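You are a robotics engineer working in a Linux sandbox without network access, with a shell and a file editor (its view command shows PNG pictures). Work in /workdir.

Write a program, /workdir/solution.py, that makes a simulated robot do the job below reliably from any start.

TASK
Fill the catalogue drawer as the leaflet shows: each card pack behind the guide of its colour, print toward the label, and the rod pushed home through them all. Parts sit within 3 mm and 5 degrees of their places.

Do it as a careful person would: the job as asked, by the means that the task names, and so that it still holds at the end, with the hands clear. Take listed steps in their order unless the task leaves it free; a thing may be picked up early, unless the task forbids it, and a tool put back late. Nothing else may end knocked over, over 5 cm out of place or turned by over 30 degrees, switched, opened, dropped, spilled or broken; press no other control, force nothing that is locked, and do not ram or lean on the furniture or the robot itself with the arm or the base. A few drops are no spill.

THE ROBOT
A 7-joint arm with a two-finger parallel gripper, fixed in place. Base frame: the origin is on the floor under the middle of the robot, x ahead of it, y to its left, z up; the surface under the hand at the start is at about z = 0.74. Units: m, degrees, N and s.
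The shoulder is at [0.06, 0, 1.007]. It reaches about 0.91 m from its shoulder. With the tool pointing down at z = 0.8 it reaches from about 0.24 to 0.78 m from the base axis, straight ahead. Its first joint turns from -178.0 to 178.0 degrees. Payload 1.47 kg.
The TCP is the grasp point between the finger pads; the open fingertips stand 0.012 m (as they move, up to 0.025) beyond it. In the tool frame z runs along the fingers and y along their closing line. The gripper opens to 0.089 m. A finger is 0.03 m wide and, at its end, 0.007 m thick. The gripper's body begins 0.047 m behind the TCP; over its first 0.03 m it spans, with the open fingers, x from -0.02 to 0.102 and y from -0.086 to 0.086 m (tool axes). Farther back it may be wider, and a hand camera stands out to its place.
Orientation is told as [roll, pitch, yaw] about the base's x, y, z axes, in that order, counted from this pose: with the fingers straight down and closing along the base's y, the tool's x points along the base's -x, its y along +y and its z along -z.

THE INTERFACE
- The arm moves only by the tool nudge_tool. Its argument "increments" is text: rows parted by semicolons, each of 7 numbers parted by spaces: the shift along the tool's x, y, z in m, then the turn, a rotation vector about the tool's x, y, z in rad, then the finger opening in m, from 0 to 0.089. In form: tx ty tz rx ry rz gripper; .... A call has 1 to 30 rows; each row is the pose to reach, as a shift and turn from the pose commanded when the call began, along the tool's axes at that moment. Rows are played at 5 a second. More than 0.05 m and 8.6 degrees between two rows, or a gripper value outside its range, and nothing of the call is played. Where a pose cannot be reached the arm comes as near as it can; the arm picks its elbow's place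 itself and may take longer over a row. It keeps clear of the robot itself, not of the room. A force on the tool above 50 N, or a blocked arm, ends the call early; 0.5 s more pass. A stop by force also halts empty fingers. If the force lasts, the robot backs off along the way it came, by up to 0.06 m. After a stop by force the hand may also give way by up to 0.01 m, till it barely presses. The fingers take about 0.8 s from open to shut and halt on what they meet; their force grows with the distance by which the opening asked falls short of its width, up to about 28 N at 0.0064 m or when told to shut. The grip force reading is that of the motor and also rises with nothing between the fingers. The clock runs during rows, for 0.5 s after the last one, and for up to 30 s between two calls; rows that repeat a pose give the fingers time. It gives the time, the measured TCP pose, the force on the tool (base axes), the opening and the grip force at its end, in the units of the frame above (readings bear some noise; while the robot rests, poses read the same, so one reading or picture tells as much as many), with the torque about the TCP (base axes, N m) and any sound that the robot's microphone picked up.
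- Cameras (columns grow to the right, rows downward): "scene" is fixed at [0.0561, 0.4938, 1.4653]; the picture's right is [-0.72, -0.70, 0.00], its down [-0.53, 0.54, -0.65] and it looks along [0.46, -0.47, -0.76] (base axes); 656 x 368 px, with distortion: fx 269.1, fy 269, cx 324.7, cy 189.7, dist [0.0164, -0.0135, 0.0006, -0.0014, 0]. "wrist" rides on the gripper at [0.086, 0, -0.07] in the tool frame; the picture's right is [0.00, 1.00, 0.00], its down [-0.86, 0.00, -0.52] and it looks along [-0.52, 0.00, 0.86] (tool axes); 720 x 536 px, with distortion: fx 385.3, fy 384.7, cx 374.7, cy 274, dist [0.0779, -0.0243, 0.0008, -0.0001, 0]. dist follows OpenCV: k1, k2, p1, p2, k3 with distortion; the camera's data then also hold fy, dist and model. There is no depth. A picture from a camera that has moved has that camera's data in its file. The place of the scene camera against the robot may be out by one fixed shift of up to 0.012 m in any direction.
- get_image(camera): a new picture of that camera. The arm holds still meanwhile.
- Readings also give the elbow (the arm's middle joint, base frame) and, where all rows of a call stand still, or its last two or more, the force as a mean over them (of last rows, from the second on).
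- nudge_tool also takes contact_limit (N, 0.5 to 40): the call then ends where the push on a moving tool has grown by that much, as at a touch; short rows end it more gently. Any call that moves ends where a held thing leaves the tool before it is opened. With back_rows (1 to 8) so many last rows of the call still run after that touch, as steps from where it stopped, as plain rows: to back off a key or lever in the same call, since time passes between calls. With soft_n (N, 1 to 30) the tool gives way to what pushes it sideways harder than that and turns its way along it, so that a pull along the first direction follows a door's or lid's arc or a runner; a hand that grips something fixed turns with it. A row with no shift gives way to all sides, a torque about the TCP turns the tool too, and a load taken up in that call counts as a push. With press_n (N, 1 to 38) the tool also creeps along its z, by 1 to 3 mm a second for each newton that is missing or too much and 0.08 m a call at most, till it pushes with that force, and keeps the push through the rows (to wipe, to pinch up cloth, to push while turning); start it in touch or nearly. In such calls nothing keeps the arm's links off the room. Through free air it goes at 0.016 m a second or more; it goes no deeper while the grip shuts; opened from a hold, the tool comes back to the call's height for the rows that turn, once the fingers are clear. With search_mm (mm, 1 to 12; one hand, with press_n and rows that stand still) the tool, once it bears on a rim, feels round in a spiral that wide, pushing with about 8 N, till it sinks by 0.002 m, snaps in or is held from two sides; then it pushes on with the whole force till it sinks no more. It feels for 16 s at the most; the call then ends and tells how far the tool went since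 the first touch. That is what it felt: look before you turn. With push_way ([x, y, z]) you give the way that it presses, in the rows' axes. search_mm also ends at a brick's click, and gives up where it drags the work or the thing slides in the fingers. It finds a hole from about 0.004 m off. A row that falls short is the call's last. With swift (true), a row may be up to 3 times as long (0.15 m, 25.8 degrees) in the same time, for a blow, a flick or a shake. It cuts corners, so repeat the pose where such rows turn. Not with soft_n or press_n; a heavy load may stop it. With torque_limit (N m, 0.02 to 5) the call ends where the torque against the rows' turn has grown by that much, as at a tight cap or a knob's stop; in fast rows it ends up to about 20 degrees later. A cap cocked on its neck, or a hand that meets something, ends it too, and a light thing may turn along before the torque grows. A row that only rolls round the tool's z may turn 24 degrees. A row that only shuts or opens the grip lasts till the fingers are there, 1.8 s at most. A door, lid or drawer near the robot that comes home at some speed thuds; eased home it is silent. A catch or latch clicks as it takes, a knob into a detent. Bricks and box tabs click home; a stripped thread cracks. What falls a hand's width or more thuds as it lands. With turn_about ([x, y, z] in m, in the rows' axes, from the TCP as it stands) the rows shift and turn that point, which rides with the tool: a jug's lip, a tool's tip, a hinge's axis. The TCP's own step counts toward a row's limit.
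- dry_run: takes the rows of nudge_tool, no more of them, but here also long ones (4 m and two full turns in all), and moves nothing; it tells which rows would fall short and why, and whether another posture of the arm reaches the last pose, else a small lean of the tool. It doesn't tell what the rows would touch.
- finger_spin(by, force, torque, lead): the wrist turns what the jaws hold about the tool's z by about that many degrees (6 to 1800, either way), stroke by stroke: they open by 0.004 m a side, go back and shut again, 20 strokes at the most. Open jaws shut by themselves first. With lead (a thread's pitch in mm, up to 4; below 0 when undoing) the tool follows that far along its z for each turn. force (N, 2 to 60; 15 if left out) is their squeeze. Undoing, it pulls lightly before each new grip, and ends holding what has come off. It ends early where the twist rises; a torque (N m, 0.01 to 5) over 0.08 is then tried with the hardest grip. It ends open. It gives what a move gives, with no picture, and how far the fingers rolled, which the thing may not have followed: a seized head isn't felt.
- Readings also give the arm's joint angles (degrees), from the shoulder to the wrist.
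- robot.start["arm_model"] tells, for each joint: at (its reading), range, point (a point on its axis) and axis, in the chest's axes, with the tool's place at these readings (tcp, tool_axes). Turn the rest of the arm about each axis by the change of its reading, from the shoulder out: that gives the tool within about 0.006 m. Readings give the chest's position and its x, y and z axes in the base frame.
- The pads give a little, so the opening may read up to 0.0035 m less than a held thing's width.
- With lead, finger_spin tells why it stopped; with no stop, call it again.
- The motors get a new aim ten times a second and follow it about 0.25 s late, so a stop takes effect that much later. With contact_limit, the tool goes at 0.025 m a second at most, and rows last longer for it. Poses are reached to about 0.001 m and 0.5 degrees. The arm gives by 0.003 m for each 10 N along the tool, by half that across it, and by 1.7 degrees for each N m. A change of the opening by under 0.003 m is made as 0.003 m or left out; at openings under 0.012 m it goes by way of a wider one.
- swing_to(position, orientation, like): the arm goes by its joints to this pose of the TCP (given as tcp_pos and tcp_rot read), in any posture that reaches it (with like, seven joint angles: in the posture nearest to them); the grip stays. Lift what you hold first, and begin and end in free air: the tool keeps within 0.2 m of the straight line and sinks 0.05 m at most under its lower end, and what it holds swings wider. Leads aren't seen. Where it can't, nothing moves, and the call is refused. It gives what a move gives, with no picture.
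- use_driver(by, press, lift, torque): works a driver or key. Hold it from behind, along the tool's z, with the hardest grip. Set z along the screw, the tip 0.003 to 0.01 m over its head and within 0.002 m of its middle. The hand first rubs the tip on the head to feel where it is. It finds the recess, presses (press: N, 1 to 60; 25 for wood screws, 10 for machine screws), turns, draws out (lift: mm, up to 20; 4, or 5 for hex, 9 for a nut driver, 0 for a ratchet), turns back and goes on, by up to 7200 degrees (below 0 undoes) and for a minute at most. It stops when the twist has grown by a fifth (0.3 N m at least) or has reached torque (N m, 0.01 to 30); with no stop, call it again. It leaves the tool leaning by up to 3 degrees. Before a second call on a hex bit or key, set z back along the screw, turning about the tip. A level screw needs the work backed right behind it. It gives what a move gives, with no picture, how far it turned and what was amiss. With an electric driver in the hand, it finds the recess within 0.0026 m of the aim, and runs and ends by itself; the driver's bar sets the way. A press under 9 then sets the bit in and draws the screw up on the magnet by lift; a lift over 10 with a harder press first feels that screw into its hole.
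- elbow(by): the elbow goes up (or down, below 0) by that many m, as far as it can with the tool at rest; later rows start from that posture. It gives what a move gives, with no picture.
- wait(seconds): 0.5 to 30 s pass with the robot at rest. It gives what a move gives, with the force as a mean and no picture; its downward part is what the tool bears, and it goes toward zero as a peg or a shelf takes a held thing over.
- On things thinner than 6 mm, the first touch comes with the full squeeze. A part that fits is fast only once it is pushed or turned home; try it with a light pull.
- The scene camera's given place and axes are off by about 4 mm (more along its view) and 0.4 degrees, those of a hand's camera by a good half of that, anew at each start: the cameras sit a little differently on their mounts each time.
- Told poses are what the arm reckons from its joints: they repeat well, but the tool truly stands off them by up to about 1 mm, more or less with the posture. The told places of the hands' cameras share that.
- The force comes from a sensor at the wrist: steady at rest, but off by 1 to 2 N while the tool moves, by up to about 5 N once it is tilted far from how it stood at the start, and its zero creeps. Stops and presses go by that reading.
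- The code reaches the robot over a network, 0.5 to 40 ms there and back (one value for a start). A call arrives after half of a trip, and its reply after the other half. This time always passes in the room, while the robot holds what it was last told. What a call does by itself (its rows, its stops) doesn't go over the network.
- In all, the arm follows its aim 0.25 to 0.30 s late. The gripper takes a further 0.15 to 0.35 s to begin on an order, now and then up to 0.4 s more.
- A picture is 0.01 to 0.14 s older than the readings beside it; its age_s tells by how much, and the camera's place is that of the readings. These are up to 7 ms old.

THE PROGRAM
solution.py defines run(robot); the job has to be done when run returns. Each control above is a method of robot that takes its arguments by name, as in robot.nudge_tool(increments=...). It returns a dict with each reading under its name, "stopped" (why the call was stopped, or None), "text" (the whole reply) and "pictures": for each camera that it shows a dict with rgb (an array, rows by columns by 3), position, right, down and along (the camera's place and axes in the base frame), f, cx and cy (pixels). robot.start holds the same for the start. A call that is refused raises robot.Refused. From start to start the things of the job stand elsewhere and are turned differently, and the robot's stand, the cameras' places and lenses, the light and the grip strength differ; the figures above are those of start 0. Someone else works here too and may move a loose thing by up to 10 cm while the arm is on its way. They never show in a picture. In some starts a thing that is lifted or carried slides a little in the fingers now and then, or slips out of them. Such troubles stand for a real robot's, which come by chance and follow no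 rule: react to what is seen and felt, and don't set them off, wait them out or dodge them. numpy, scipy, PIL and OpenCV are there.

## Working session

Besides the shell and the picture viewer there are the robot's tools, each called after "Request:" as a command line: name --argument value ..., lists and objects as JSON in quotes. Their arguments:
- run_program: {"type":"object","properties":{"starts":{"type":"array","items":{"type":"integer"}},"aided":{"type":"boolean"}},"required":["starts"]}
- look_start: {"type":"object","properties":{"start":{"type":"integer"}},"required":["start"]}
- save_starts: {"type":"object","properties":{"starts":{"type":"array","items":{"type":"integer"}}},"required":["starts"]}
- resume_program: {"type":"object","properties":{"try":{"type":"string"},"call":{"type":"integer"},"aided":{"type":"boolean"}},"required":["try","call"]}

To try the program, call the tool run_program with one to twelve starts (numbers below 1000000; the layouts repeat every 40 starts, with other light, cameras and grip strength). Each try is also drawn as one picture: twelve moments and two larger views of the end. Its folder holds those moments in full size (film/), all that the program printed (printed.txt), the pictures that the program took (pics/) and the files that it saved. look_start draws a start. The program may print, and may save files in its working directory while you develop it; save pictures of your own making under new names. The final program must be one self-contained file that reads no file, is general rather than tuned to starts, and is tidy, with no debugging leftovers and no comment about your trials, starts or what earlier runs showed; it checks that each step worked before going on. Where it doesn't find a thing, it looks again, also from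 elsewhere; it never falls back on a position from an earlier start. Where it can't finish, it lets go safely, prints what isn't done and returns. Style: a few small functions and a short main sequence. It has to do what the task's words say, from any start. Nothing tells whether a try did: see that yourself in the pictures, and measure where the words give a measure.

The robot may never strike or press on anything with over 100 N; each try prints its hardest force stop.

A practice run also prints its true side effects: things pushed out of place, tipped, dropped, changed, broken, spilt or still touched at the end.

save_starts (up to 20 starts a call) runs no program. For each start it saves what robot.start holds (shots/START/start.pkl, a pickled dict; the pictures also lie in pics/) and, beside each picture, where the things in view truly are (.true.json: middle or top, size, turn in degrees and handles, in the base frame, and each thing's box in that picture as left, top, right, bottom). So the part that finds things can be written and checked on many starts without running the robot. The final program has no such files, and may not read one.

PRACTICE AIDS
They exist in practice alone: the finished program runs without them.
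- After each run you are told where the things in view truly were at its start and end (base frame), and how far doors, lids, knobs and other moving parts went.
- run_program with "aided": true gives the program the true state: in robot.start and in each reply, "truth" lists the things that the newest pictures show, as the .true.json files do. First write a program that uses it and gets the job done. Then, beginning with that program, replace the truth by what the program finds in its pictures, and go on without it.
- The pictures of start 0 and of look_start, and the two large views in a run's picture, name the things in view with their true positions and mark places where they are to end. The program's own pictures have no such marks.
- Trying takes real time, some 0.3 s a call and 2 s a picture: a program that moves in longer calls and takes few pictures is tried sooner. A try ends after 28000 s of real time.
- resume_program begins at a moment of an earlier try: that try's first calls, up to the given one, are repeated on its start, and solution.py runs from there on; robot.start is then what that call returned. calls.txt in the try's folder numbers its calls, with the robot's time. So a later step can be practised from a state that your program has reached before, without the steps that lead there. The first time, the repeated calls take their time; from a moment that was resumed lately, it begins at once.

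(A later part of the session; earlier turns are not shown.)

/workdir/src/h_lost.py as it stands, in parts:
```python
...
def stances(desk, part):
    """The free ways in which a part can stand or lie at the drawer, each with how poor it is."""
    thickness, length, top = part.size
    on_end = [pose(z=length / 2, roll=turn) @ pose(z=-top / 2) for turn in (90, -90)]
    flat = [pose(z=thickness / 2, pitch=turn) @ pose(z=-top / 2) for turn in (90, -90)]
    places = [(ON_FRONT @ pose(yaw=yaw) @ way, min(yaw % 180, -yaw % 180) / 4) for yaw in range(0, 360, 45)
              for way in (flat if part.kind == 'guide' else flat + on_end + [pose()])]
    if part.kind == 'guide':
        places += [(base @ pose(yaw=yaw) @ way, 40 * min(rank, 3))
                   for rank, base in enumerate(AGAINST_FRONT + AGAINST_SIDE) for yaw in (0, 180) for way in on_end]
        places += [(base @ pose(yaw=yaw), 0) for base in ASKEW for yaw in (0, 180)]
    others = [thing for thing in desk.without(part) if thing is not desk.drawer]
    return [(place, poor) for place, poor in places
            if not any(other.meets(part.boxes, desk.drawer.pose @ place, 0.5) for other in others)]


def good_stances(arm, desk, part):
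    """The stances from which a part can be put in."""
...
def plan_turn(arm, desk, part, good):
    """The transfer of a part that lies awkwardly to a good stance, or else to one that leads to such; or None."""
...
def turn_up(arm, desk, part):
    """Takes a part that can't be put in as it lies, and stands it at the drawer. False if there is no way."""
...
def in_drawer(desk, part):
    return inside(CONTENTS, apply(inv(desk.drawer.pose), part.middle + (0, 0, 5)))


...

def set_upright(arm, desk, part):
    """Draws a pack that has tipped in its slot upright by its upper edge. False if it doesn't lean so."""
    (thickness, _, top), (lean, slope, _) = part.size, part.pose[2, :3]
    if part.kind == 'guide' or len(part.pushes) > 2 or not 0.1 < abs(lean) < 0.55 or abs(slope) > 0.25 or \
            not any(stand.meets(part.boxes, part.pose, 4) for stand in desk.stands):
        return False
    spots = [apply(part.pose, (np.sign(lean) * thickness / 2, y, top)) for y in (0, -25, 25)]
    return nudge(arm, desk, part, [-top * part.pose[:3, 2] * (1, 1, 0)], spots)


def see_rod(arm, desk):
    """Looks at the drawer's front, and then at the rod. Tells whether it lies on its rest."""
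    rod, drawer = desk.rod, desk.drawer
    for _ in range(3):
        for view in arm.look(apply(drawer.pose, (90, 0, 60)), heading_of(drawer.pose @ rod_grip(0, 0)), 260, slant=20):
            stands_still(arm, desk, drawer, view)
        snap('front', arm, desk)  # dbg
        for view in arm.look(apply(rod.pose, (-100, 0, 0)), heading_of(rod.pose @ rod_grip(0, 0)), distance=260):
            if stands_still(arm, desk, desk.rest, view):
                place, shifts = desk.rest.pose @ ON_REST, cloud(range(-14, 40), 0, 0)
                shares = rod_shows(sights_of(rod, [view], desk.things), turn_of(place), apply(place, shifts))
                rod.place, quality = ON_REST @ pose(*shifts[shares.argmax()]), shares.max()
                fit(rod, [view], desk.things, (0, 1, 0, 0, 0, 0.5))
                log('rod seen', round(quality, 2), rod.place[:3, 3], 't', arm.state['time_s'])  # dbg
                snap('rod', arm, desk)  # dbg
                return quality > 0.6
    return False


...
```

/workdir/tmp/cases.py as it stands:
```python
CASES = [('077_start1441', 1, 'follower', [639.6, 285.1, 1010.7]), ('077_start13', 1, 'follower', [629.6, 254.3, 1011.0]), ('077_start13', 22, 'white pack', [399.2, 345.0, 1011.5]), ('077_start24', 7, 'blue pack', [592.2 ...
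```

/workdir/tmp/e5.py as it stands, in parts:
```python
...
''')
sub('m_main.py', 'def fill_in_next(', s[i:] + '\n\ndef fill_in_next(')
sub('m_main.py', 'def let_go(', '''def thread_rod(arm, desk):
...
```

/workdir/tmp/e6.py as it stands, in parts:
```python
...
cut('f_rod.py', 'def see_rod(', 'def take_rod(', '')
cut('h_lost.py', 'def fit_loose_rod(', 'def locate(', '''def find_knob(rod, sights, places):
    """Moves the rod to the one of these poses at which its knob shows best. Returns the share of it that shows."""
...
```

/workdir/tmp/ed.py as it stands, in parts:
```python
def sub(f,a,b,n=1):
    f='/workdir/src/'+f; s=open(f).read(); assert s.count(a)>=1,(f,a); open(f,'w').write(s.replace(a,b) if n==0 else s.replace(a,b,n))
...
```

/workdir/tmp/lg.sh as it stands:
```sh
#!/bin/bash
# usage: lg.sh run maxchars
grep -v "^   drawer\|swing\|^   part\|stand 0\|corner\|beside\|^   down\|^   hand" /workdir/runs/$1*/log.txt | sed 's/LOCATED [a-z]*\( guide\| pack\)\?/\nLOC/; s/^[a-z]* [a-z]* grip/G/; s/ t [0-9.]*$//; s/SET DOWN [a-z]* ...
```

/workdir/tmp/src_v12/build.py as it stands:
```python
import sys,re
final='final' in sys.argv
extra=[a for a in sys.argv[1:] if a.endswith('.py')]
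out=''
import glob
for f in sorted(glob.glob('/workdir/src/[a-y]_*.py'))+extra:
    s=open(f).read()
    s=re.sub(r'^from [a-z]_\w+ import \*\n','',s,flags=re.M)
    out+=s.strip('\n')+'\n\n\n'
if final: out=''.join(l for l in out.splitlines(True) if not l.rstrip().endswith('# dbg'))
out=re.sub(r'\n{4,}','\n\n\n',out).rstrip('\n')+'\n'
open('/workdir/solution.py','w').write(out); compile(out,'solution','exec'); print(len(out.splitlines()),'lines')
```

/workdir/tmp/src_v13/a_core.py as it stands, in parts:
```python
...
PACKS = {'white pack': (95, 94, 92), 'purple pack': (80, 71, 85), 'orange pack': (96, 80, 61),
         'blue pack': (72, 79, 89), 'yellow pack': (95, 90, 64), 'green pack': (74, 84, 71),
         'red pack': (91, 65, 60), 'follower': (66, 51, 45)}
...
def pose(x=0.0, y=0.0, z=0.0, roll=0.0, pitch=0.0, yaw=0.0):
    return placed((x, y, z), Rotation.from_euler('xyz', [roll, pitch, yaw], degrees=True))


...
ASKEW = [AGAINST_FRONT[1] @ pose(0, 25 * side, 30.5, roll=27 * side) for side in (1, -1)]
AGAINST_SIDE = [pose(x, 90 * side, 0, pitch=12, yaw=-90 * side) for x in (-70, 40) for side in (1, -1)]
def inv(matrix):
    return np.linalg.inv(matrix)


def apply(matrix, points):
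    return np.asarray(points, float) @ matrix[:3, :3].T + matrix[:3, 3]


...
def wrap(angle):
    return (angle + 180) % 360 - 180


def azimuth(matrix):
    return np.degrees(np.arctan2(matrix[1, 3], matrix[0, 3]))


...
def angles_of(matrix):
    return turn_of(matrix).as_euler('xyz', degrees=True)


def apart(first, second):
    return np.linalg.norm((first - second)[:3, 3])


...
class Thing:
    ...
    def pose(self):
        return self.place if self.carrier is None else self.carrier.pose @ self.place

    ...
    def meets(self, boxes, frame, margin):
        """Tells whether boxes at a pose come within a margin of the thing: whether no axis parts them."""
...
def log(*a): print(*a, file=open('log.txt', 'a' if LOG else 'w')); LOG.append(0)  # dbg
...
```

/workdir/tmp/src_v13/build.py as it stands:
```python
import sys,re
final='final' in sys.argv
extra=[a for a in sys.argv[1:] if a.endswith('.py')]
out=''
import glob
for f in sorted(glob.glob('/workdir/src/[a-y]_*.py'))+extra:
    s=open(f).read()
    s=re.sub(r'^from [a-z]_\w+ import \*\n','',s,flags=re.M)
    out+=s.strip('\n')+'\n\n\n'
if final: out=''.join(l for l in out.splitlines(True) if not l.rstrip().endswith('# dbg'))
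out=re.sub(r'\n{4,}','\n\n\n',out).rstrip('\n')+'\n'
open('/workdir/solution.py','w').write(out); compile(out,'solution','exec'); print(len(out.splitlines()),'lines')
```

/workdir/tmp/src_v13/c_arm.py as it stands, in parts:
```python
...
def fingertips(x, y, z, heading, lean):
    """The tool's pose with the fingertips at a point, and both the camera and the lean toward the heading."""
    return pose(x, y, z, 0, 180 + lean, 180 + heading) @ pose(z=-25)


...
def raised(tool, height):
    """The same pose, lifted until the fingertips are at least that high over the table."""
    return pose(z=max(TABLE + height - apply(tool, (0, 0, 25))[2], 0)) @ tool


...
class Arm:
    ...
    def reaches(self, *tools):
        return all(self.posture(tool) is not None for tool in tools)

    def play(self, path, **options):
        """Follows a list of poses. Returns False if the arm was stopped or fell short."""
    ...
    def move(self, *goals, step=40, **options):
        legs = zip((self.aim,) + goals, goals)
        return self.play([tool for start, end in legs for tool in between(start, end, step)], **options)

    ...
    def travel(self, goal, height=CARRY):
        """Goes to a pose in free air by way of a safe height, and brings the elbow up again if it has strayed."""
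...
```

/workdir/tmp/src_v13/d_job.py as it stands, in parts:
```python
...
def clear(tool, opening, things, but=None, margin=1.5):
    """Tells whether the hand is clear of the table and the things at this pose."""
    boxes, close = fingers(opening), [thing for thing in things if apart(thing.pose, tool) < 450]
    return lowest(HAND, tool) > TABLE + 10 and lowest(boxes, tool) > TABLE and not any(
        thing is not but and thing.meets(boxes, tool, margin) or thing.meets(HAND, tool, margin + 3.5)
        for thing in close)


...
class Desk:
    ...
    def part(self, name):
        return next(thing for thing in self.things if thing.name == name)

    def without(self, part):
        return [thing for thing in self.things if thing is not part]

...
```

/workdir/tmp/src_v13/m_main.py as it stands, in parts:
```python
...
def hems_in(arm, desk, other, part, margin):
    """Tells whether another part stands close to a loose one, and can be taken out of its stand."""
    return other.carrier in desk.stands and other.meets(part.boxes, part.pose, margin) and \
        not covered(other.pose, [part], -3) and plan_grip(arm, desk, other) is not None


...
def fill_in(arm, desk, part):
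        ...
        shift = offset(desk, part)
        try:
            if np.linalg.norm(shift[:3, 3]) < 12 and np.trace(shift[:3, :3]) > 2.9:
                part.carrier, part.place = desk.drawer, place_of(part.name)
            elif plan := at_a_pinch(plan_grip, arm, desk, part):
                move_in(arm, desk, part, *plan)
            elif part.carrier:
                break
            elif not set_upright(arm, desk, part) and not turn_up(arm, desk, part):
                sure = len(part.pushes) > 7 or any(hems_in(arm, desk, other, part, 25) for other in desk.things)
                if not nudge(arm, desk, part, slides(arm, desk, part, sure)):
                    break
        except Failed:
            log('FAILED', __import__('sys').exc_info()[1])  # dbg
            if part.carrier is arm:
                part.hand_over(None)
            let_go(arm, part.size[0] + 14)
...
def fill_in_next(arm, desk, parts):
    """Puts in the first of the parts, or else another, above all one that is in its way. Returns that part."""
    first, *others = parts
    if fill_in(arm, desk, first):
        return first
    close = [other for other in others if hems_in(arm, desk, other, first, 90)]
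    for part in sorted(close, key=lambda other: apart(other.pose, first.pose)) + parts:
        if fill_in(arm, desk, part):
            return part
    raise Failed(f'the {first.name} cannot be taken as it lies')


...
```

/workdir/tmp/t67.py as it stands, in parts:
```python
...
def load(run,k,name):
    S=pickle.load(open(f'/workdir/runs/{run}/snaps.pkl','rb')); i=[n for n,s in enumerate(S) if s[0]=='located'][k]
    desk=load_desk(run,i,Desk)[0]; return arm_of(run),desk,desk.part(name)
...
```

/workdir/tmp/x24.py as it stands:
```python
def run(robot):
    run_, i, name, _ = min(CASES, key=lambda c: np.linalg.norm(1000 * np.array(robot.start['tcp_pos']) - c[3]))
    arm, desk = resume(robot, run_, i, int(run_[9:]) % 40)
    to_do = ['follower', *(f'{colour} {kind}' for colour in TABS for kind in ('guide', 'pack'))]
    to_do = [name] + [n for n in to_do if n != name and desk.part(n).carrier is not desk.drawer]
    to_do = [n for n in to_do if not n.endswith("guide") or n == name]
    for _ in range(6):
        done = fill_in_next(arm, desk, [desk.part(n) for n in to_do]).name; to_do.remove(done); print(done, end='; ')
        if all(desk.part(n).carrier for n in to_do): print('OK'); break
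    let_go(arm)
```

```bash
cd /workdir; tmp/lg.sh 080 2300; tmp/lg.sh 081 2000
```

```text
|LOC 0.89 0.48 [627 260 757] [0.4 -54 -91]|RG 75 [-143 -12 -9.9] [-90 0 180]|G [0.9 16 37] [-90 0 75]| gripped 74 16 [-0.7, -1.9, 2.7]| stop [-31 -226 -8.3] [-0.4, -0.2, -1.9]| stop [0.5 0.1 -5.5] [-0.6, 0.2, 0.4]|SET [-0.5 -0.1 1.5] [-0.6, 0.2, 0.4]| stop [-7.3 -62 11] [-0.3, -0.3, 0.1]
LOC 0.93 0.62 [624 -115 897] [-90 0 89]|G [0 0 61] [180 -40 90]| gripped 24 28 [0.3, -0.5, 0.2]| stop [-0.3 1.1 -50] [-0.7, -0.2, -1.7]| stop [-0.2 0 -52] [-0.6, -0.4, -0.2]| placed 0.99 [0.1 -1.2 0.4] [0 0 0.1]
LOC 0.9 0.5 [624 224 761] [2.4 75 -89]|RG 78 [163 -29 7] [-90 0 180]|follower grip [-2.8 65 39] [90 0 120]| gripped 78 16 [1.6, 1.0, 1.1]| stop [-0 0.2 -8] [-0.4, 0.0, -0.1]|SET[0 -0.2 4] [-0.4, 0.0, -0.1]
LOC 0.81 0.48 [625 -39 803] [-90 46 89]|RG 78 [-179 -16 -90] [-90 0 180]|follower grip [3.4 15 39] [90 -0 150]| gripped 78 17 [-0.2, 0.1, 0.2]| stop [-0 0.4 -5] [0.3, -0.5, 0.3]|SET[0 -0.4 1] [0.3, -0.5, 0.3]
LOC 0.8 0.39 [626 -114 897] [-90 -0.1 90]|follower grip [0 0 54] [180 -40 90]| gripped 14 28 [0.4, 0.0, 0.2]| placed 0.72 [-0.4 0.2 -0.2] [0.1 0.1 -0.3]|G [0 0 61] [180 0 90]| gripped 24 27 [-0.4, -0.3, 0.0]| placed 0.94 [-1.3 -1 -0.1] [-0 -0 0.1]|WAIT purple pack|WAIT purple pack|G [0 0 61] [180 0 90]| gripped 24 27 [-0.3, 0.0, 0.5]| placed 0.93 [0.2 0.1 0.4] [0.1 0.2 -0.6]|WAIT purple pack|WAIT purple pack|G [0 0 61] [180 0 90]| gripped 24 28 [-0.5, -0.2, 0.0]| placed 0.93 [0.9 0.2 0.3] [-0.1 -0.1 0.3]|WAIT purple pack|WAIT purple pack|G [0 0 61] [180 0 90]| gripped 24 28 [-0.2, -0.1, 0.4]| placed 0.9 [0.4 0.3 0.1] [-0.1 -0 -0.4]|
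|LOC 0.97 0.48 [664 188 755] [0.1 -52 -92]|NUDGE follower [-83 3.5 -4] [139 -5.9 -0] [180 0 15]| stop [50 -1.7 0.3] [-0.2, 0.7, 0.2]| nudged [-131 5.1 -0.3] [-0.2, 0.7, 0.2]
LOC 0.95 0.49 [668 188 755] [-0.2 -52 -91]|NUDGE follower [83 -3 -4] [-45 1.6 0] [180 -12 75]| stop [-30 -0.1 0.2] [-0.4, 0.9, 0.7]| nudged [30 0.1 -0.2] [-0.4, 0.9, 0.7]
LOC 0.98 0.48 [659 188 755] [0.1 -52 -93]|NUDGE follower [83 -4.6 -4] [-44 2.4 0] [180 -12 76]| stop [-37 2.3 -0.9] [-0.4, 0.8, 0.2]| nudged [37 -2.3 0.9] [-0.4, 0.8, 0.2]
LOC 0.98 0.48 [657 188 755] [-0 -52 -93]|NUDGE follower [-24 -36 -4] [25 37 0] [180 0 1]| stop [14 22 -0] [0.4, 0.2, 0.4]| nudged [-14 -22 0] [0.4, 0.2, 0.4]
LOC 0.97 0.49 [657 189 755] [0.1 -52 -93]|NUDGE follower [19 -39 -4] [-19 40 0] [180 0 1]| stop [-11 23 -1.6] [0.3, 0.4, 0.0]| nudged [11 -23 1.6] [0.3, 0.4, 0.0]
LOC 0.98 0.48 [657 189 755] [0.3 -52 -94]|WAIT follower
LOC 0.97 0.48 [657 189 755] [-0 -52 -93]|WAIT follower|G [0 0 61] [180 0 90]| gripped 23 27 [-0.2, -0.3, -0.5]| placed 0.91 [0.1 -0.7 0.2] [-0 -0 0]
LOC 0.98 0.48 [657 189 755] [0.1 -52 -93]|WAIT follower
LOC 0.98 0.48 [657 189 755] [0.2 -52 -93]|WAIT follower|G [0 0 61] [180 -10 90]| gripped 23 28 [-0.1, 1.1, -1.1]| placed 0.89 [-1.7 -0.8 -0] [-0.1 0 0.6]
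LOC 0.98 0.48 [657 189 755] [-0.1 -52 -93]|WAIT follower
LOC 0.98 0.48 [657 189 755] [0.1 -52 -93]|WAIT follower|G [0 0 61] [180 0 90]| gripped 23 28 [-1.1, 0.2, -0.9]| placed 0.94 [0.3 -0 0.4] [-0.2 0 0.2]
LOC 0.97 0.47 [657 189 755] [0.2 -52 -94]|WAIT follower
LOC 0.98 0.48 [657 189 755] [-0.1 -52 -93]|WAIT follower
LOC 0.76 0.28 [664 255 747] [0.3 -15 -93]|NUDGE blue pack [-0.3 -1.6 39] [-0.9 -19 -0] [180 0 21]| stop [-0.1 0.4 -21] [-1.0, 0.4, 0.0]| nudged [0.4 0.9 -0.4] [-2.9, 0.3, 4.5]
LOC 0.86 0.28 [664 248 750] [-0.3 -21 -93]|NUDGE blue pack [0.4 2.6 39] [-2.1 -27 -0] [180 0 20]| stop [0.3 0.4 -19] [-1.2, 1.1, -0.6]| nudged [1.3 2.9 -2.5] [-0.8, 4.4, 4.0]
LOC 0.81 0.28 [664 248 750] [-0.3 -21 -93]|NUDGE blue pack [0.4 2.5 39] [-2.
```

```bash
cd /workdir/src; cp ../tmp/h_lost_arc.py h_lost.py; PYTHONPATH=/workdir/tmp python - <<'E'
from ed import sub
s=open('h_lost.py').read()
a=s.index('def set_upright'); b=s.index('def see_rod')
s=s[:a]+'''def tip_back(arm, desk, part):
    """Tips a pack that leans in a stand upright, with one fingertip on its top. False if there is no way.

    One whose foot has left the slot won't stand there, so it is laid over to its free side."""
    (thickness, _, top), (slope, lean, yaw) = part.size, angles_of(part.pose)
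    if part.kind == 'guide' or len(part.pushes) > 8 or not 8 < abs(lean) < 62 or abs(slope) > 15 or \\
            not any(stand.meets(part.boxes, part.pose, 4) for stand in desk.stands):
        return False
    side = np.sign(lean)
    foot, way = part.pose @ pose(side * thickness / 2), apply(pose(yaw=yaw), (-side, 0, 0))
    tips = [apply(foot @ pose(pitch=-tilt), (side * (3 - thickness), 0, top))
            for tilt in np.linspace(0, lean + 30 * side * (abs(lean) > 30), 8)]
    for heading in sorted((yaw + 90, yaw - 90), key=lambda heading: abs(wrap(heading - azimuth(foot)))):
        first, *arc = (fingertips(*tip + 10 * way, heading, 0) for tip in tips)
        if all(clear(tool, 20, desk.things, part, -5) and arm.reaches(raised(tool, 160)) for tool in (first, *arc)):
            log('NUDGE upright', part.name, round(lean))  # dbg
            part.pushes.append((part.pose, way))
            arm.opening = 20
            arm.travel(raised(first, 100))
            arm.move(pose(z=-6) @ first, step=2, contact_limit=2)
            arm.move(*(arm.aim @ inv(first) @ tool for tool in arc), step=3, press_n=3, contact_limit=12)
            log('   nudged', (arm.pose - arc[-1])[:3, 3], arm.state['force'])  # dbg
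            arm.aim = arm.pose
            arm.move(raised(arm.aim, 140), step=8)
            return True
    return False


'''+s[b:]
open('h_lost.py','w').write(s)
sub('m_main.py','elif not set_upright(arm, desk, part) and not turn_up(arm, desk, part):','elif not turn_up(arm, desk, part) and not tip_back(arm, desk, part):')
sub('m_main.py','''    close = [other for other in others if hems_in(arm, desk, other, first, 90)]
''','''    close = [other for other in others if other.carrier is None or hems_in(arm, desk, other, first, 90)]
''')
E
grep -n "^def angles_of" -A4 a_core.py; python build.py ../tmp/res.py ../tmp/cases.py ../tmp/x24.py
```

```text
96:def angles_of(matrix):
97-    return turn_of(matrix).as_euler('xyz', degrees=True)
98-
99-
100-def apart(first, second):
1840 lines
```

Request:
resume_program --try "077_start1441" --call 75

```text
start 1441: the program ran to its end; ended at 3124 s after 872 calls; force stops 0; side effects: none; picture: runs/082_start1441/film.png
truly, at the start (base frame, m): catalogue drawer middle [0.652, -0.034, 0.787], turned -88.0 degrees; guide card middle [0.546, -0.384, 0.793], turned -98.0 degrees; card pack middle [0.67, 0.307, 0.783], turned -92.0 degrees; guide card middle [0.531, -0.491, 0.793], turned -98.0 degrees; card pack middle [0.441, 0.343, 0.783], turned -92.0 degrees; guide card middle [0.561, -0.277, 0.793], turned -98.0 degrees; card pack middle [0.435, 0.176, 0.783], turned -92.0 degrees; guide card middle [0.541, -0.419, 0.793], turned -98.0 degrees; card pack middle [0.667, 0.251, 0.783], turned -92.0 degrees; guide card middle [0.556, -0.312, 0.793], turned -98.0 degrees; card pack middle [0.437, 0.232, 0.783], turned -92.0 degrees; guide card middle [0.536, -0.455, 0.793], turned -98.0 degrees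; card pack middle [0.672, 0.363, 0.783], turned -92.0 degrees; guide card middle [0.551, -0.348, 0.793], turned -98.0 degrees; card pack middle [0.439, 0.288, 0.783], turned -92.0 degrees; follower block middle [0.665, 0.195, 0.785], turned -92.0 degrees
truly, at the end (base frame, m): catalogue drawer middle [0.652, -0.037, 0.787], turned -89.0 degrees; guide card middle [0.546, -0.384, 0.793], turned -98.0 degrees; card pack middle [0.653, -0.125, 0.791], turned -89.0 degrees; guide card middle [0.531, -0.491, 0.793], turned -98.0 degrees; card pack middle [0.653, -0.091, 0.791], turned -88.0 degrees; guide card middle [0.561, -0.277, 0.793], turned -98.0 degrees; card pack middle [0.653, -0.06, 0.791], turned -89.0 degrees; guide card middle [0.541, -0.419, 0.793], turned -98.0 degrees; card pack middle [0.666, 0.213, 0.77], turned -90.0 degrees; guide card middle [0.556, -0.312, 0.793], turned -98.0 degrees; card pack middle [0.652, 0.004, 0.791], turned -88.0 degrees; guide card middle [0.536, -0.455, 0.793], turned -98.0 degrees; card pack middle [0.651, 0.036, 0.791], turned -89.0 degrees; guide card middle [0.551, -0.348, 0.793], turned -98.0 degrees; card pack middle [0.65, 0.068, 0.791], turned -89.0 degrees; follower block middle [0.664, 0.157, 0.778], turned -89.0 degrees
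resumed located [0.2 0.1 0. ]
white pack; red pack; purple pack; orange pack; yellow pack; green pack;
```

```bash
cd /workdir; tmp/lg.sh 082 2000
```

```text
|LOC 0.98 0.49 [664 188 755] [0 -52 -92]|NUDGE upright follower -52| stop [-0.2 0.6 -7] [-0.2, -0.6, -0.2]| stop [-0.2 -0.9 -9.1] [-1.1, 0.3, 4.1]| nudged [1.6 29 24] [-1.1, 0.3, 4.1]
LOC 0.95 0.48 [665 188 755] [0.3 -52 -92]|NUDGE upright follower -52| stop [0.2 0.8 -6.1] [0.4, -0.9, 0.8]| stop [-0.6 -0.4 -10] [-1.1, 0.2, 4.2]| nudged [1.7 28 24] [-1.1, 0.2, 4.2]
LOC 0.9 0.48 [665 188 755] [0.3 -52 -92]|NUDGE upright follower -52| stop [0.2 0.9 -6.3] [0.0, 0.0, 0.8]| stop [-0.1 0.2 -9.7] [0.5, 0.1, 3.8]| nudged [1.3 27 24] [0.5, 0.1, 3.8]
LOC 0.98 0.49 [664 188 755] [0.2 -52 -92]|NUDGE upright follower -53| stop [0.3 0.7 -6.2] [-0.4, 0.7, 1.5]| stop [-0.5 -0.3 -9.7] [-0.3, -0.1, 4.7]| nudged [1.4 28 24] [-0.3, -0.1, 4.7]
LOC 0.97 0.48 [664 188 755] [0.2 -53 -92]|NUDGE upright follower -53| stop [0.7 -0.6 -7.6] [0.2, -0.7, 0.3]| stop [0.2 0.3 46] [0.5, 0.3, -0.3]| nudged [0.4 29 -30] [0.5, 0.3, -0.3]
LOC 0.97 0.49 [665 188 755] [0.3 -54 -92]|NUDGE upright follower -54| stop [0.1 0.1 -5.6] [0.4, 0.9, 0.4]| stop [-0.5 0.9 -10] [-1.4, 0.2, 5.8]| nudged [1.4 28 24] [-1.4, 0.2, 5.8]
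LOC 0.78 0.5 [665 185 755] [0.2 -54 -92]|NUDGE upright follower -55| stop [0.4 0.3 -5.3] [0.4, 0.2, 0.0]| stop [-0.2 0.1 -10] [-1.1, 0.8, 5.3]| nudged [1.3 29 24] [-1.1, 0.8, 5.3]
LOC 0.97 0.5 [665 183 755] [0.3 -55 -92]|NUDGE upright follower -55| stop [-0.1 0.4 -5.5] [-0.3, -0.1, 0.2]| stop [-0.1 -1.2 -24] [-2.6, 1.7, 9.0]| nudged [0.1 0.8 23] [-2.6, 1.7, 9.0]| stop [0.2 1 8.2] [0.4, 0.2, -0.6]
LOC 0.89 0.5 [663 132 756] [0.1 -60 -92]|AGAIN near pack stand [-50 0.1]|NUDGE upright follower -60| stop [-0.2 -1 -3.1] [-0.1, 1.5, -0.6]| stop [-2 -50 0] [-0.7, 1.5, 1.1]| nudged [3.9 82 12] [-0.7, 1.5, 1.1]
LOC 0.81 0.36 [663 132 756] [0.4 -60 -92]|NUDGE follower [78 -3.4 -4] [-89 3.9 0] [180 -12 86]| stop [-52 2.5 1.1] [-1.5, 0.9, 0.0]| nudged [83 -3.9 -1.1] [-1.5, 0.9, 0.0]
LOC 0.95 0.36 [657 132 756] [-0.2 -61 -93]|NUDGE follower [-78 4.3 -4] [89 -4.9 -0] [180 0 86]| stop [46 -2.3 -0.1] [-1.1, 
```

```bash
cd /workdir/src; python - <<'E'
s=open('h_lost.py').read()
a=s.index('def tip_back'); b=s.index('def see_rod')
s=s[:a]+'''def tip_back(arm, desk, part):
    """Tips a pack that leans in a stand upright, with one fingertip on its top. False if there is no way.

    One whose foot has left the slot won't stand there, so it is laid over to its free side."""
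    (thickness, _, top), (slope, lean, yaw) = part.size, angles_of(part.pose)
    if part.kind == 'guide' or not 8 < abs(lean) < 58 or abs(slope) > 15 or \\
            not any(stand.meets(part.boxes, part.pose, 4) for stand in desk.stands):
        return False
    side = np.sign(lean)
    foot, way = pose(side * thickness / 2), apply(pose(yaw=yaw), (-side, 0, 0))
    tilts = np.linspace(0, lean + 30 * side * (abs(lean) > 30), 30)
    places = [part.pose @ foot @ pose(pitch=-tilt) @ inv(foot) for tilt in tilts]
    if sum(way @ tried > 0.99 for _, tried in part.pushes) > 2 or \\
            any(other.name in PACKS and other.meets(part.boxes, places[-1], 0) for other in desk.without(part)):
        return False
    for heading in sorted((yaw + 90, yaw - 90), key=lambda heading: abs(wrap(heading - azimuth(part.pose)))):
        first, *arc = (fingertips(*apply(place @ inv(foot), (3 * side, 0, top)) + 10 * way, heading, 0)
                       for place in places)
        if all(clear(tool, 20, desk.things, part, -5) for tool in arc) and arm.reaches(raised(first, 160), arc[-1]):
            log('NUDGE upright', part.name, round(lean))  # dbg
            part.pushes.append((part.pose, way))
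            arm.opening = 20
            arm.travel(raised(first, 100))
            arm.move(pose(z=-6) @ first, step=2, contact_limit=2)
            arm.play([arm.aim @ inv(first) @ tool for tool in arc], press_n=3, contact_limit=8)
            log('   nudged', (arm.pose - arc[-1])[:3, 3], arm.state['force'])  # dbg
            arm.aim = arm.pose
            arm.move(raised(arm.aim, 140), step=8)
            return True
    return False


'''+s[b:]
open('h_lost.py','w').write(s)
E
sed -i 's/for _ in range(6):/for _ in range(2):/; s/^    to_do = \[n for n in to_do if not n.endswith("guide") or n == name\]/    to_do = [name, "blue pack"]/' ../tmp/x24.py; python build.py ../tmp/res.py ../tmp/cases.py ../tmp/x24.py
```

```text
1844 lines
```

Request:
resume_program --try "077_start1441" --call 75

```text
start 1441: the program crashed; ended at 843 s after 203 calls; force stops 0; side effects: none; picture: runs/083_start1441/film.png
truly, at the start (base frame, m): catalogue drawer middle [0.652, -0.034, 0.787], turned -88.0 degrees; guide card middle [0.546, -0.384, 0.793], turned -98.0 degrees; card pack middle [0.67, 0.307, 0.783], turned -92.0 degrees; guide card middle [0.531, -0.491, 0.793], turned -98.0 degrees; card pack middle [0.441, 0.343, 0.783], turned -92.0 degrees; guide card middle [0.561, -0.277, 0.793], turned -98.0 degrees; card pack middle [0.435, 0.176, 0.783], turned -92.0 degrees; guide card middle [0.541, -0.419, 0.793], turned -98.0 degrees; card pack middle [0.667, 0.251, 0.783], turned -92.0 degrees; guide card middle [0.556, -0.312, 0.793], turned -98.0 degrees; card pack middle [0.437, 0.232, 0.783], turned -92.0 degrees; guide card middle [0.536, -0.455, 0.793], turned -98.0 degrees; card pack middle [0.672, 0.363, 0.783], turned -92.0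 degrees; guide card middle [0.551, -0.348, 0.793], turned -98.0 degrees; card pack middle [0.439, 0.288, 0.783], turned -92.0 degrees; follower block middle [0.665, 0.195, 0.785], turned -92.0 degrees
truly, at the end (base frame, m): catalogue drawer middle [0.652, -0.034, 0.787], turned -88.0 degrees; guide card middle [0.546, -0.384, 0.793], turned -98.0 degrees; card pack middle [0.669, 0.307, 0.783], turned -93.0 degrees; guide card middle [0.531, -0.491, 0.793], turned -98.0 degrees; card pack middle [0.441, 0.343, 0.783], turned -92.0 degrees; guide card middle [0.561, -0.277, 0.793], turned -98.0 degrees; card pack middle [0.435, 0.176, 0.783], turned -92.0 degrees; guide card middle [0.541, -0.419, 0.793], turned -98.0 degrees; card pack middle [0.667, 0.263, 0.785], turned -93.0 degrees; guide card middle [0.556, -0.312, 0.793], turned -98.0 degrees; card pack middle [0.437, 0.232, 0.783], turned -92.0 degrees; guide card middle [0.536, -0.455, 0.793], turned -98.0 degrees; card pack middle [0.672, 0.363, 0.783], turned -93.0 degrees; guide card middle [0.551, -0.348, 0.793], turned -98.0 degrees; card pack middle [0.439, 0.288, 0.783], turned -92.0 degrees; follower block middle [0.663, 0.22, 0.78], turned -93.0 degrees
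resumed located [0.2 0.1 0. ]
Traceback (most recent call last):
  File "solution.py", line 1842, in run
    done = fill_in_next(arm, desk, [desk.part(n) for n in to_do]).name; to_do.remove(done); print(done, end='; ')
           ~~~~~~~~~~~~^^^^^^^^^^^^^^^^^^^^^^^^^^^^^^^^^^^^^^^^^^
  File "solution.py", line 1766, in fill_in_next
    raise Failed(f'the {first.name} cannot be taken as it lies')
<run_path>.Failed: the follower cannot be taken as it lies
```

```bash
cd /workdir; tmp/lg.sh 083 1800
```

```text
|LOC 0.96 0.48 [664 188 755] [0.2 -52 -92]|NUDGE upright follower -52| stop [-0.1 0.6 -5.9] [-0.1, 0.1, 0.3]| stop [0.5 -1.5 42] [0.7, 1.2, 0.1]| nudged [-0.4 0.9 -42] [0.7, 1.2, 0.1]
LOC 0.95 0.48 [664 188 755] [0.4 -52 -92]|NUDGE upright follower -52| stop [1 0.4 -5.9] [0.5, 0.3, 0.9]| stop [-4.3 -89 -7.7] [0.6, 1.4, 0.9]| nudged [3 88 7.5] [0.6, 1.4, 0.9]
LOC 0.95 0.47 [665 188 755] [0.3 -51 -92]|NUDGE upright follower -52| stop [-0.4 1 -6.5] [0.4, -0.4, 1.1]| stop [-2.8 -88 -7.4] [1.4, 1.4, 1.2]| nudged [3 87 8] [1.4, 1.4, 1.2]
LOC 0.95 0.48 [665 188 755] [0.4 -52 -92]|NUDGE follower [-83 3.5 -4] [139 -5.9 -0] [180 0 15]| stop [51 -1.6 0.7] [0.8, 0.4, 0.0]| nudged [-132 4.9 -0.7] [0.8, 0.4, 0.0]
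LOC 0.97 0.48 [667 188 755] [0.1 -52 -92]|NUDGE follower [83 -3.2 -4] [-45 1.7 0] [180 -12 75]| stop [-32 0.6 -0.1] [-0.5, 0.8, -0.5]| nudged [32 -0.6 0.1] [-0.5, 0.8, -0.5]
LOC 0.98 0.47 [661 189 755] [0.1 -52 -92]|NUDGE follower [-23 -37 -4] [24 37 0] [180 0 1]| stop [12 21 -0.3] [0.9, 0.2, 1.9]| nudged [-12 -21 0.3] [0.9, 0.2, 1.9]
LOC 0.99 0.48 [661 189 755] [0.1 -52 -92]|NUDGE follower [20 -39 -4] [-20 40 0] [180 0 1]| stop [-10 21 -1.3] [0.0, 0.0, -0.1]| nudged [10 -21 1.3] [0.0, 0.0, -0.1]
LOC 0.98 0.48 [661 189 755] [0.1 -52 -92]|WAIT follower
LOC 0.82 0.28 [666 249 750] [0.1 -21 -92]|WAIT blue pack
LOC 0.98 0.48 [661 189 755] [0.1 -52 -92]|WAIT follower
LOC 0.81 0.28 [666 248 750] [-0.2 -21 -92]|WAIT blue pack|
```

```bash
cd /workdir/src; PYTHONPATH=/workdir/tmp python - <<'E'
from ed import sub
sub('h_lost.py','''    side = np.sign(lean)
    foot, way = pose(side * thickness / 2), apply(pose(yaw=yaw), (-side, 0, 0))
    tilts = np.linspace(0, lean + 30 * side * (abs(lean) > 30), 30)
    places = [part.pose @ foot @ pose(pitch=-tilt) @ inv(foot) for tilt in tilts]
''','''    side, on_rim = np.sign(lean), abs(lean) > 30
    pivot, way = pose(side * (-3 if on_rim else thickness / 2)), apply(pose(yaw=yaw), (-side, 0, 0))
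    places = [part.pose @ pivot @ pose(pitch=-tilt) @ inv(pivot)
              for tilt in np.linspace(0, lean + 22 * side * on_rim, 31)]
''')
sub('h_lost.py','''fingertips(*apply(place @ inv(foot), (3 * side, 0, top)) + 10 * way, heading, 0)''','''fingertips(*apply(place, (side * (4 - thickness / 2), 0, top)) + 10 * way, heading, 0)''')
sub('h_lost.py','press_n=3, contact_limit=8','press_n=4, contact_limit=12')
E
sed -i 's/^    for _ in range(2):/    global slides\n    slides = lambda *a: ()\n    for _ in range(2):/' ../tmp/x24.py;  python build.py ../tmp/res.py ../tmp/cases.py ../tmp/x24.py
```

```text
1846 lines
```

Request:
resume_program --try "077_start1441" --call 75

```text
start 1441: the program crashed; ended at 506 s after 122 calls; force stops 0; side effects: none; picture: runs/084_start1441/film.png
truly, at the start (base frame, m): catalogue drawer middle [0.652, -0.034, 0.787], turned -88.0 degrees; guide card middle [0.546, -0.384, 0.793], turned -98.0 degrees; card pack middle [0.67, 0.307, 0.783], turned -92.0 degrees; guide card middle [0.531, -0.491, 0.793], turned -98.0 degrees; card pack middle [0.441, 0.343, 0.783], turned -92.0 degrees; guide card middle [0.561, -0.277, 0.793], turned -98.0 degrees; card pack middle [0.435, 0.176, 0.783], turned -92.0 degrees; guide card middle [0.541, -0.419, 0.793], turned -98.0 degrees; card pack middle [0.667, 0.251, 0.783], turned -92.0 degrees; guide card middle [0.556, -0.312, 0.793], turned -98.0 degrees; card pack middle [0.437, 0.232, 0.783], turned -92.0 degrees; guide card middle [0.536, -0.455, 0.793], turned -98.0 degrees; card pack middle [0.672, 0.363, 0.783], turned -92.0 degrees; guide card middle [0.551, -0.348, 0.793], turned -98.0 degrees; card pack middle [0.439, 0.288, 0.783], turned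 -92.0 degrees; follower block middle [0.665, 0.195, 0.785], turned -92.0 degrees
truly, at the end (base frame, m): catalogue drawer middle [0.652, -0.034, 0.787], turned -88.0 degrees; guide card middle [0.546, -0.384, 0.793], turned -98.0 degrees; card pack middle [0.67, 0.307, 0.783], turned -92.0 degrees; guide card middle [0.531, -0.491, 0.793], turned -98.0 degrees; card pack middle [0.441, 0.343, 0.783], turned -92.0 degrees; guide card middle [0.561, -0.277, 0.793], turned -98.0 degrees; card pack middle [0.435, 0.176, 0.783], turned -92.0 degrees; guide card middle [0.541, -0.419, 0.793], turned -98.0 degrees; card pack middle [0.668, 0.262, 0.785], turned -92.0 degrees; guide card middle [0.556, -0.312, 0.793], turned -98.0 degrees; card pack middle [0.437, 0.232, 0.783], turned -92.0 degrees; guide card middle [0.536, -0.455, 0.793], turned -98.0 degrees; card pack middle [0.672, 0.363, 0.783], turned -92.0 degrees; guide card middle [0.551, -0.348, 0.793], turned -98.0 degrees; card pack middle [0.439, 0.288, 0.783], turned -92.0 degrees; follower block middle [0.666, 0.219, 0.78], turned -92.0 degrees
resumed located [0.2 0.1 0. ]
Traceback (most recent call last):
  File "solution.py", line 1844, in run
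    done = fill_in_next(arm, desk, [desk.part(n) for n in to_do]).name; to_do.remove(done); print(done, end='; ')
           ~~~~~~~~~~~~^^^^^^^^^^^^^^^^^^^^^^^^^^^^^^^^^^^^^^^^^^
  File "solution.py", line 1766, in fill_in_next
    raise Failed(f'the {first.name} cannot be taken as it lies')
<run_path>.Failed: the follower cannot be taken as it lies
```

```bash
cd /workdir; tmp/lg.sh 084 1800
```

```text
|LOC 0.97 0.49 [664 188 755] [0.1 -52 -92]|NUDGE upright follower -52| stop [-0.4 0.8 -8.1] [0.0, -1.2, -0.1]| stop [0.4 0 60] [0.2, 1.0, -0.1]| nudged [0.2 -0.7 -57] [0.2, 1.0, -0.1]
LOC 0.92 0.48 [664 188 755] [0.3 -52 -92]|NUDGE upright follower -52| stop [1.1 0.5 -9.9] [0.2, -0.3, -0.1]| stop [-0.8 -0.5 61] [0.3, 0.6, 0.2]| nudged [-0.8 -0.1 -57] [0.3, 0.6, 0.2]
LOC 0.95 0.48 [665 188 755] [0.5 -52 -92]|NUDGE upright follower -52| stop [0.6 0.6 -8.6] [0.6, 0.1, 0.2]| stop [-0.2 -0.5 58] [0.2, 0.6, 0.5]| nudged [-0.2 -0 -55] [0.2, 0.6, 0.5]
LOC 0.93 0.48 [664 188 755] [0.5 -52 -92]|WAIT follower
LOC 0.78 0.28 [666 248 750] [-0.2 -22 -92]|WAIT blue pack
LOC 0.88 0.49 [664 188 755] [0.2 -52 -92]|WAIT follower
LOC 0.8 0.28 [667 248 750] [0 -21 -92]|WAIT blue pack|
```

```bash
cd /workdir/src; python - <<'E'
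s=open('h_lost.py').read()
a=s.index('def tip_back'); b=s.index('def see_rod')
s=s[:a]+'''def tip_back(arm, desk, part):
    """Tips a pack that leans in a stand upright, with one fingertip on its top. False if there is no way.

    One whose foot has left the slot won't stand there, so it is laid over to its free side."""
    (thickness, _, top), (slope, lean, yaw) = part.size, angles_of(part.pose)
    side, beyond = np.sign(lean), 32 * (abs(lean) > 30)
    foot, way = pose(side * thickness / 2), apply(pose(yaw=yaw), (-side, 0, 0))
    places = [part.pose @ foot @ pose(pitch=-tilt) @ inv(foot) for tilt in np.linspace(0, lean, 31)]
    if part.kind == 'guide' or not 8 < abs(lean) < 58 or abs(slope) > 15 or \\
            sum(way @ tried > 0.99 for _, tried in part.pushes) > 2 or \\
            not any(stand.meets(part.boxes, part.pose, 4) for stand in desk.stands) or \\
            any(other.meets(part.boxes, pose(*beyond * way[:2], 20) @ places[-1], 0) for other in desk.without(part)):
        return False
    for heading in sorted((yaw + 90, yaw - 90), key=lambda heading: abs(wrap(heading - azimuth(part.pose)))):
        first, *arc = (fingertips(*apply(place @ inv(foot), (3 * side, 0, top)) + 10 * way, heading, 0)
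                       for place in places)
        if all(clear(tool, 20, desk.things, part, -5) for tool in arc) and arm.reaches(raised(first, 160), arc[-1]):
            log('NUDGE upright', part.name, round(lean))  # dbg
            part.pushes.append((part.pose, way))
            arm.opening = 20
            arm.travel(raised(first, 100))
            arm.move(pose(z=-6) @ first, step=2, contact_limit=2)
            arm.play([arm.aim @ inv(first) @ tool for tool in arc], press_n=3, contact_limit=12)
            log('   nudged', (arm.pose - arc[-1])[:3, 3], arm.state['force'])  # dbg
            arm.aim = arm.pose
            if beyond and apart(arm.pose, arc[-1]) < 15:
                arm.move(pose(*beyond * way[:2], -4) @ arm.aim, step=2, press_n=3, contact_limit=12)
                arm.aim = arm.pose
            arm.move(raised(arm.aim, 140), step=8)
            return True
    return False


'''+s[b:]
open('h_lost.py','w').write(s)
E
sed -i '/^    global slides/d; /^    slides = lambda/d' ../tmp/x24.py; python build.py ../tmp/res.py ../tmp/cases.py ../tmp/x24.py
```

```text
1845 lines
```

Request:
resume_program --try "077_start1441" --call 75

```text
start 1441: the program crashed; ended at 786 s after 200 calls; force stops 0; side effects: none; picture: runs/085_start1441/film.png
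truly, at the start (base frame, m): catalogue drawer middle [0.652, -0.034, 0.787], turned -88.0 degrees; guide card middle [0.546, -0.384, 0.793], turned -98.0 degrees; card pack middle [0.67, 0.307, 0.783], turned -92.0 degrees; guide card middle [0.531, -0.491, 0.793], turned -98.0 degrees; card pack middle [0.441, 0.343, 0.783], turned -92.0 degrees; guide card middle [0.561, -0.277, 0.793], turned -98.0 degrees; card pack middle [0.435, 0.176, 0.783], turned -92.0 degrees; guide card middle [0.541, -0.419, 0.793], turned -98.0 degrees; card pack middle [0.667, 0.251, 0.783], turned -92.0 degrees; guide card middle [0.556, -0.312, 0.793], turned -98.0 degrees; card pack middle [0.437, 0.232, 0.783], turned -92.0 degrees; guide card middle [0.536, -0.455, 0.793], turned -98.0 degrees; card pack middle [0.672, 0.363, 0.783], turned -92.0 degrees; guide card middle [0.551, -0.348, 0.793], turned -98.0 degrees; card pack middle [0.439, 0.288, 0.783], turned -92.0 degrees; follower block middle [0.665, 0.195, 0.785], turned -92.0 degrees
truly, at the end (base frame, m): catalogue drawer middle [0.65, -0.039, 0.787], turned -86.0 degrees; guide card middle [0.546, -0.384, 0.793], turned -98.0 degrees; card pack middle [0.67, 0.307, 0.783], turned -92.0 degrees; guide card middle [0.531, -0.491, 0.793], turned -98.0 degrees; card pack middle [0.441, 0.343, 0.783], turned -92.0 degrees; guide card middle [0.561, -0.277, 0.793], turned -98.0 degrees; card pack middle [0.435, 0.176, 0.783], turned -92.0 degrees; guide card middle [0.541, -0.419, 0.793], turned -98.0 degrees; card pack middle [0.668, 0.262, 0.785], turned -92.0 degrees; guide card middle [0.556, -0.312, 0.793], turned -98.0 degrees; card pack middle [0.437, 0.232, 0.783], turned -92.0 degrees; guide card middle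 [0.536, -0.455, 0.793], turned -98.0 degrees; card pack middle [0.672, 0.363, 0.783], turned -92.0 degrees; guide card middle [0.551, -0.348, 0.793], turned -98.0 degrees; card pack middle [0.439, 0.288, 0.783], turned -92.0 degrees; follower block middle [0.692, -0.082, 0.787], turned 4.0 degrees
resumed located [0.2 0.1 0. ]
Traceback (most recent call last):
  File "solution.py", line 1843, in run
    done = fill_in_next(arm, desk, [desk.part(n) for n in to_do]).name; to_do.remove(done); print(done, end='; ')
           ~~~~~~~~~~~~^^^^^^^^^^^^^^^^^^^^^^^^^^^^^^^^^^^^^^^^^^
  File "solution.py", line 1767, in fill_in_next
    raise Failed(f'the {first.name} cannot be taken as it lies')
<run_path>.Failed: the follower cannot be taken as it lies
```

```bash
cd /workdir; tmp/lg.sh 085 1800
```

```text
|LOC 0.96 0.48 [664 188 755] [0.2 -52 -92]|NUDGE upright follower -52| stop [-0.3 0.1 -8.5] [0.3, 0.5, 0.3]| stop [0.1 0.4 43] [-0.1, 0.7, -0.1]| nudged [0.3 -0.5 -41] [-0.1, 0.7, -0.1]
LOC 0.88 0.48 [664 188 755] [0.2 -52 -92]|NUDGE upright follower -52| stop [-0.3 0.6 -6.6] [0.1, 0.5, 0.1]| nudged [0.7 -0.7 8.6] [0.1, 0.7, 3.7]
LOC 0.92 0.55 [668 192 772] [-179 69 87]|NUDGE follower [88 -3.7 -4] [-89 3.7 0] [180 -12 16]| nudged [-0.4 -0.1 0.2] [-0.4, 0.5, 0.2]
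LOC 0.91 0.45 [582 185 767] [174 75 87]|RG 78 [-165 -15 -1.5] [-90 0 135]|follower grip [7.7 -31 39] [90 -0 105]| gripped 77 16 [-0.9, 1.1, 0.2]| stop [-0.3 -0.1 -4.7] [-3.4, 3.0, -0.4]|SET[0.3 0.1 0.7] [-3.4, 3.0, -0.4]
LOC 0.8 0.51 [717 -76 816] [179 43 4.8]|AGAIN near drawer [4.8 -2]|NUDGE follower [48 3.2 14] [-139 -9.1 0] [180 0 -81]| stop [-53 -4 -0.7] [1.5, 0.4, -0.2]| nudged [133 9.2 0.7] [1.5, 0.4, -0.2]
LOC 0.83 0.49 [717 -77 814] [-179 44 3.9]|NUDGE follower [-19 -39 5] [19 40 0] [180 0 -81]| stop [9.3 19 -0.2] [0.6, 0.3, -0.5]| nudged [-9.3 -19 0.2] [0.6, 0.3, -0.5]
LOC 0.69 0.48 [717 -76 816] [-180 43 3.7]|NUDGE follower [-38 -2.5 -4] [44 2.9 0] [180 0 9]| stop [32 2.1 -0.2] [0.4, 0.1, -0.9]| nudged [-32 -2.1 0.2] [0.4, 0.1, -0.9]
LOC 0.81 0.48 [718 -76 816] [179 41 3.5]|NUDGE follower [-5.4 83 -4] [2.9 -44 -0] [180 0 -6.1]| stop [2.5 -34 -0] [0.3, 1.6, -1.0]| nudged [-2.5 34 0] [0.3, 1.6, -1.0]
LOC 0.89 0.48 [718 -79 816] [179 42 3.8]|WAIT follower|WAIT blue pack
LOC 0.9 0.47 [718 -79 816] [179 42 3.7]|WAIT follower|WAIT blue pack|
```

```bash
cd /workdir/src; grep -n "^ON_FRONT\|^AGAINST\|^ASKEW" -B1 -A1 a_core.py | cut -c1-170; grep -n "^DRAWER\|^RIBS" -A2 a_core.py | cut -c1-170; cd ../tmp; cat > t99.py <<'E'
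import glob,re,collections,os
C=collections.defaultdict(list)
for f in sorted(glob.glob('/workdir/runs/0[5-9]*/log.txt')):
    L=open(f).read().split('\n'); st=None; pend=None
    for l in L:
        if l.startswith('REGRASP'): v=re.findall(r'-?\d+\.?\d*',l); st=(round(float(v[0])),)+tuple(abs(round(float(x))) for x in v[4:7])
        elif l.startswith('CAUGHT'): st=None
        elif l.startswith('SET DOWN') and st: pend=(st,l.split()[2] if 'follower' in l else l.split()[3])
        elif l.startswith('LOCATED') and pend:
            v=[float(x) for x in re.findall(r'-?\d+\.?\d*',l)]; (w,r,p,y),kind=pend; pend=None
            way='flat' if p>80 else 'end' if r>60 else 'up'
            ok=(abs(v[6])>80 and v[4]>825) if way=='flat' else (abs(abs(v[5])-r)<12 and abs(v[6])<32 and (kind=='guide' or v[4]>825))
            C[kind,way,'edge' if w>40 else 'face','diag' if y%90 and kind!='guide' and way!='flat' else ''].append(ok)
for k in sorted(C): print(k,sum(C[k]),len(C[k]))
E
python t99.py
```

```text
65-# Where a part can stand for a while, in the drawer's frame. A guide is too wide to stand level between the sides.
66:ON_FRONT = pose(117, 0, 94)
67:AGAINST_FRONT = [pose(x, 0, 14, pitch=lean) for x, lean in ((72, 23.5), (88.5, 12), (79, 12))]
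68:ASKEW = [AGAINST_FRONT[1] @ pose(0, 25 * side, 30.5, roll=27 * side) for side in (1, -1)]
69:AGAINST_SIDE = [pose(x, 90 * side, 0, pitch=12, yaw=-90 * side) for x in (-70, 40) for side in (1, -1)]
70-
19:DRAWER = [(-144.5, -134, -73.5, 73.5, 0, 66), (-134, 108, 67.5, 73.5, 0, 66), (-134, 108, -73.5, -67.5, 0, 66),
20-          (108, 126, -78, 78, 0, 94), (-134, 108, -67.5, 67.5, 0, 14),
21-          *((x - 1.3, x + 1.3, y - 0.15, y + 0.15, 18, 54) for x in SLOTS for y in (-63.3, 63.3))]
22:RIBS_AND_PULL = [(-134, 108, 63.5, 67.5, 14, 64), (-134, 108, -67.5, -63.5, 14, 64), (126, 145, -3, 3, 43, 58)]
23-CONTENTS = [(-134, 108, -67, 67, 14, 108)]
24-PACK = [(-12, 12, -62.5, 62.5, 0, 75)]
('follower', 'end', 'edge', '') 4 5
('follower', 'end', 'edge', 'diag') 0 2
('follower', 'flat', 'edge', '') 1 1
('guide', 'end', 'edge', '') 6 7
('guide', 'up', 'edge', '') 3 3
('pack', 'end', 'edge', '') 7 7
('pack', 'end', 'face', 'diag') 1 1
```

```bash
cd /workdir/src; PYTHONPATH=/workdir/tmp python - <<'E'
from ed import sub
sub('h_lost.py','''        places += [(base @ pose(yaw=yaw), 0) for base in ASKEW for yaw in (0, 180)]
''','''        places += [(base @ pose(yaw=yaw), 0) for base in ASKEW for yaw in (0, 180)]
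    if part.kind == 'follower':
        places += [(base @ pose(-6, yaw=yaw) @ way, -80) for base in AGAINST_SIDE for yaw in (0, 180) for way in on_end]
''')
E
cd ../tmp; cat > t100.py <<'E'
from t67 import *
R=[r for r in pickle.load(open('marks.pkl','rb')) if r[2]=='follower' and r[3]>0.7]
def one(r):
    run,k=r[:2]
    arm,desk,part=load(run,k,'follower'); tag=f'{run[1:3]}_{run[9:]}:{k}'
    if abs(part.pose[2,0])<0.88 or in_drawer(desk,part): return ''
    good=good_stances(arm,desk,part); p=plan_turn(arm,desk,part,good)
    return f'{tag} {sum(g[1]<0 for g in good)} '+('none' if not p else f'{p[1]:.0f} '+('side' if p[2][2,3]<90 else 'front'))
if __name__=='__main__':
    with Pool(2) as p: print('; '.join(filter(None,p.map(one,R+[('085_start1441',3),('078_start13',6)],1))))
E
python t100.py; python mkcases.py 77_1:1 77_24:4;  sed -i 's/for _ in range(2):/for _ in range(1):/; s/to_do = \[name, "blue pack"\]/to_do = [name]/' x24.py; cd ../src; python build.py ../tmp/res.py ../tmp/cases.py ../tmp/x24.py
```

```text
39_236:0 11 78 front; 39_236:1 11 none; 39_236:2 11 none; 39_236:3 11 78 side; 39_236:4 11 78 side; 77_1:0 8 none; 77_1:1 8 78 side; 77_24:0 14 none; 77_24:1 14 none; 77_24:2 14 none; 77_24:3 14 none; 77_24:4 14 none; 77_24:18 14 78 front; 85_1441:3 8 78 side; 78_13:6 15 78 side
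077_start1 96 follower
077_start24 160 follower
1847 lines
```

Request:
resume_program --try "077_start1" --call 96

```text
start 1: the simulator could not run this start; take another
```

```bash
cd /workdir; tmp/lg.sh 086 1500
```

```text
grep: /workdir/runs/086*/log.txt: No such file or directory
```

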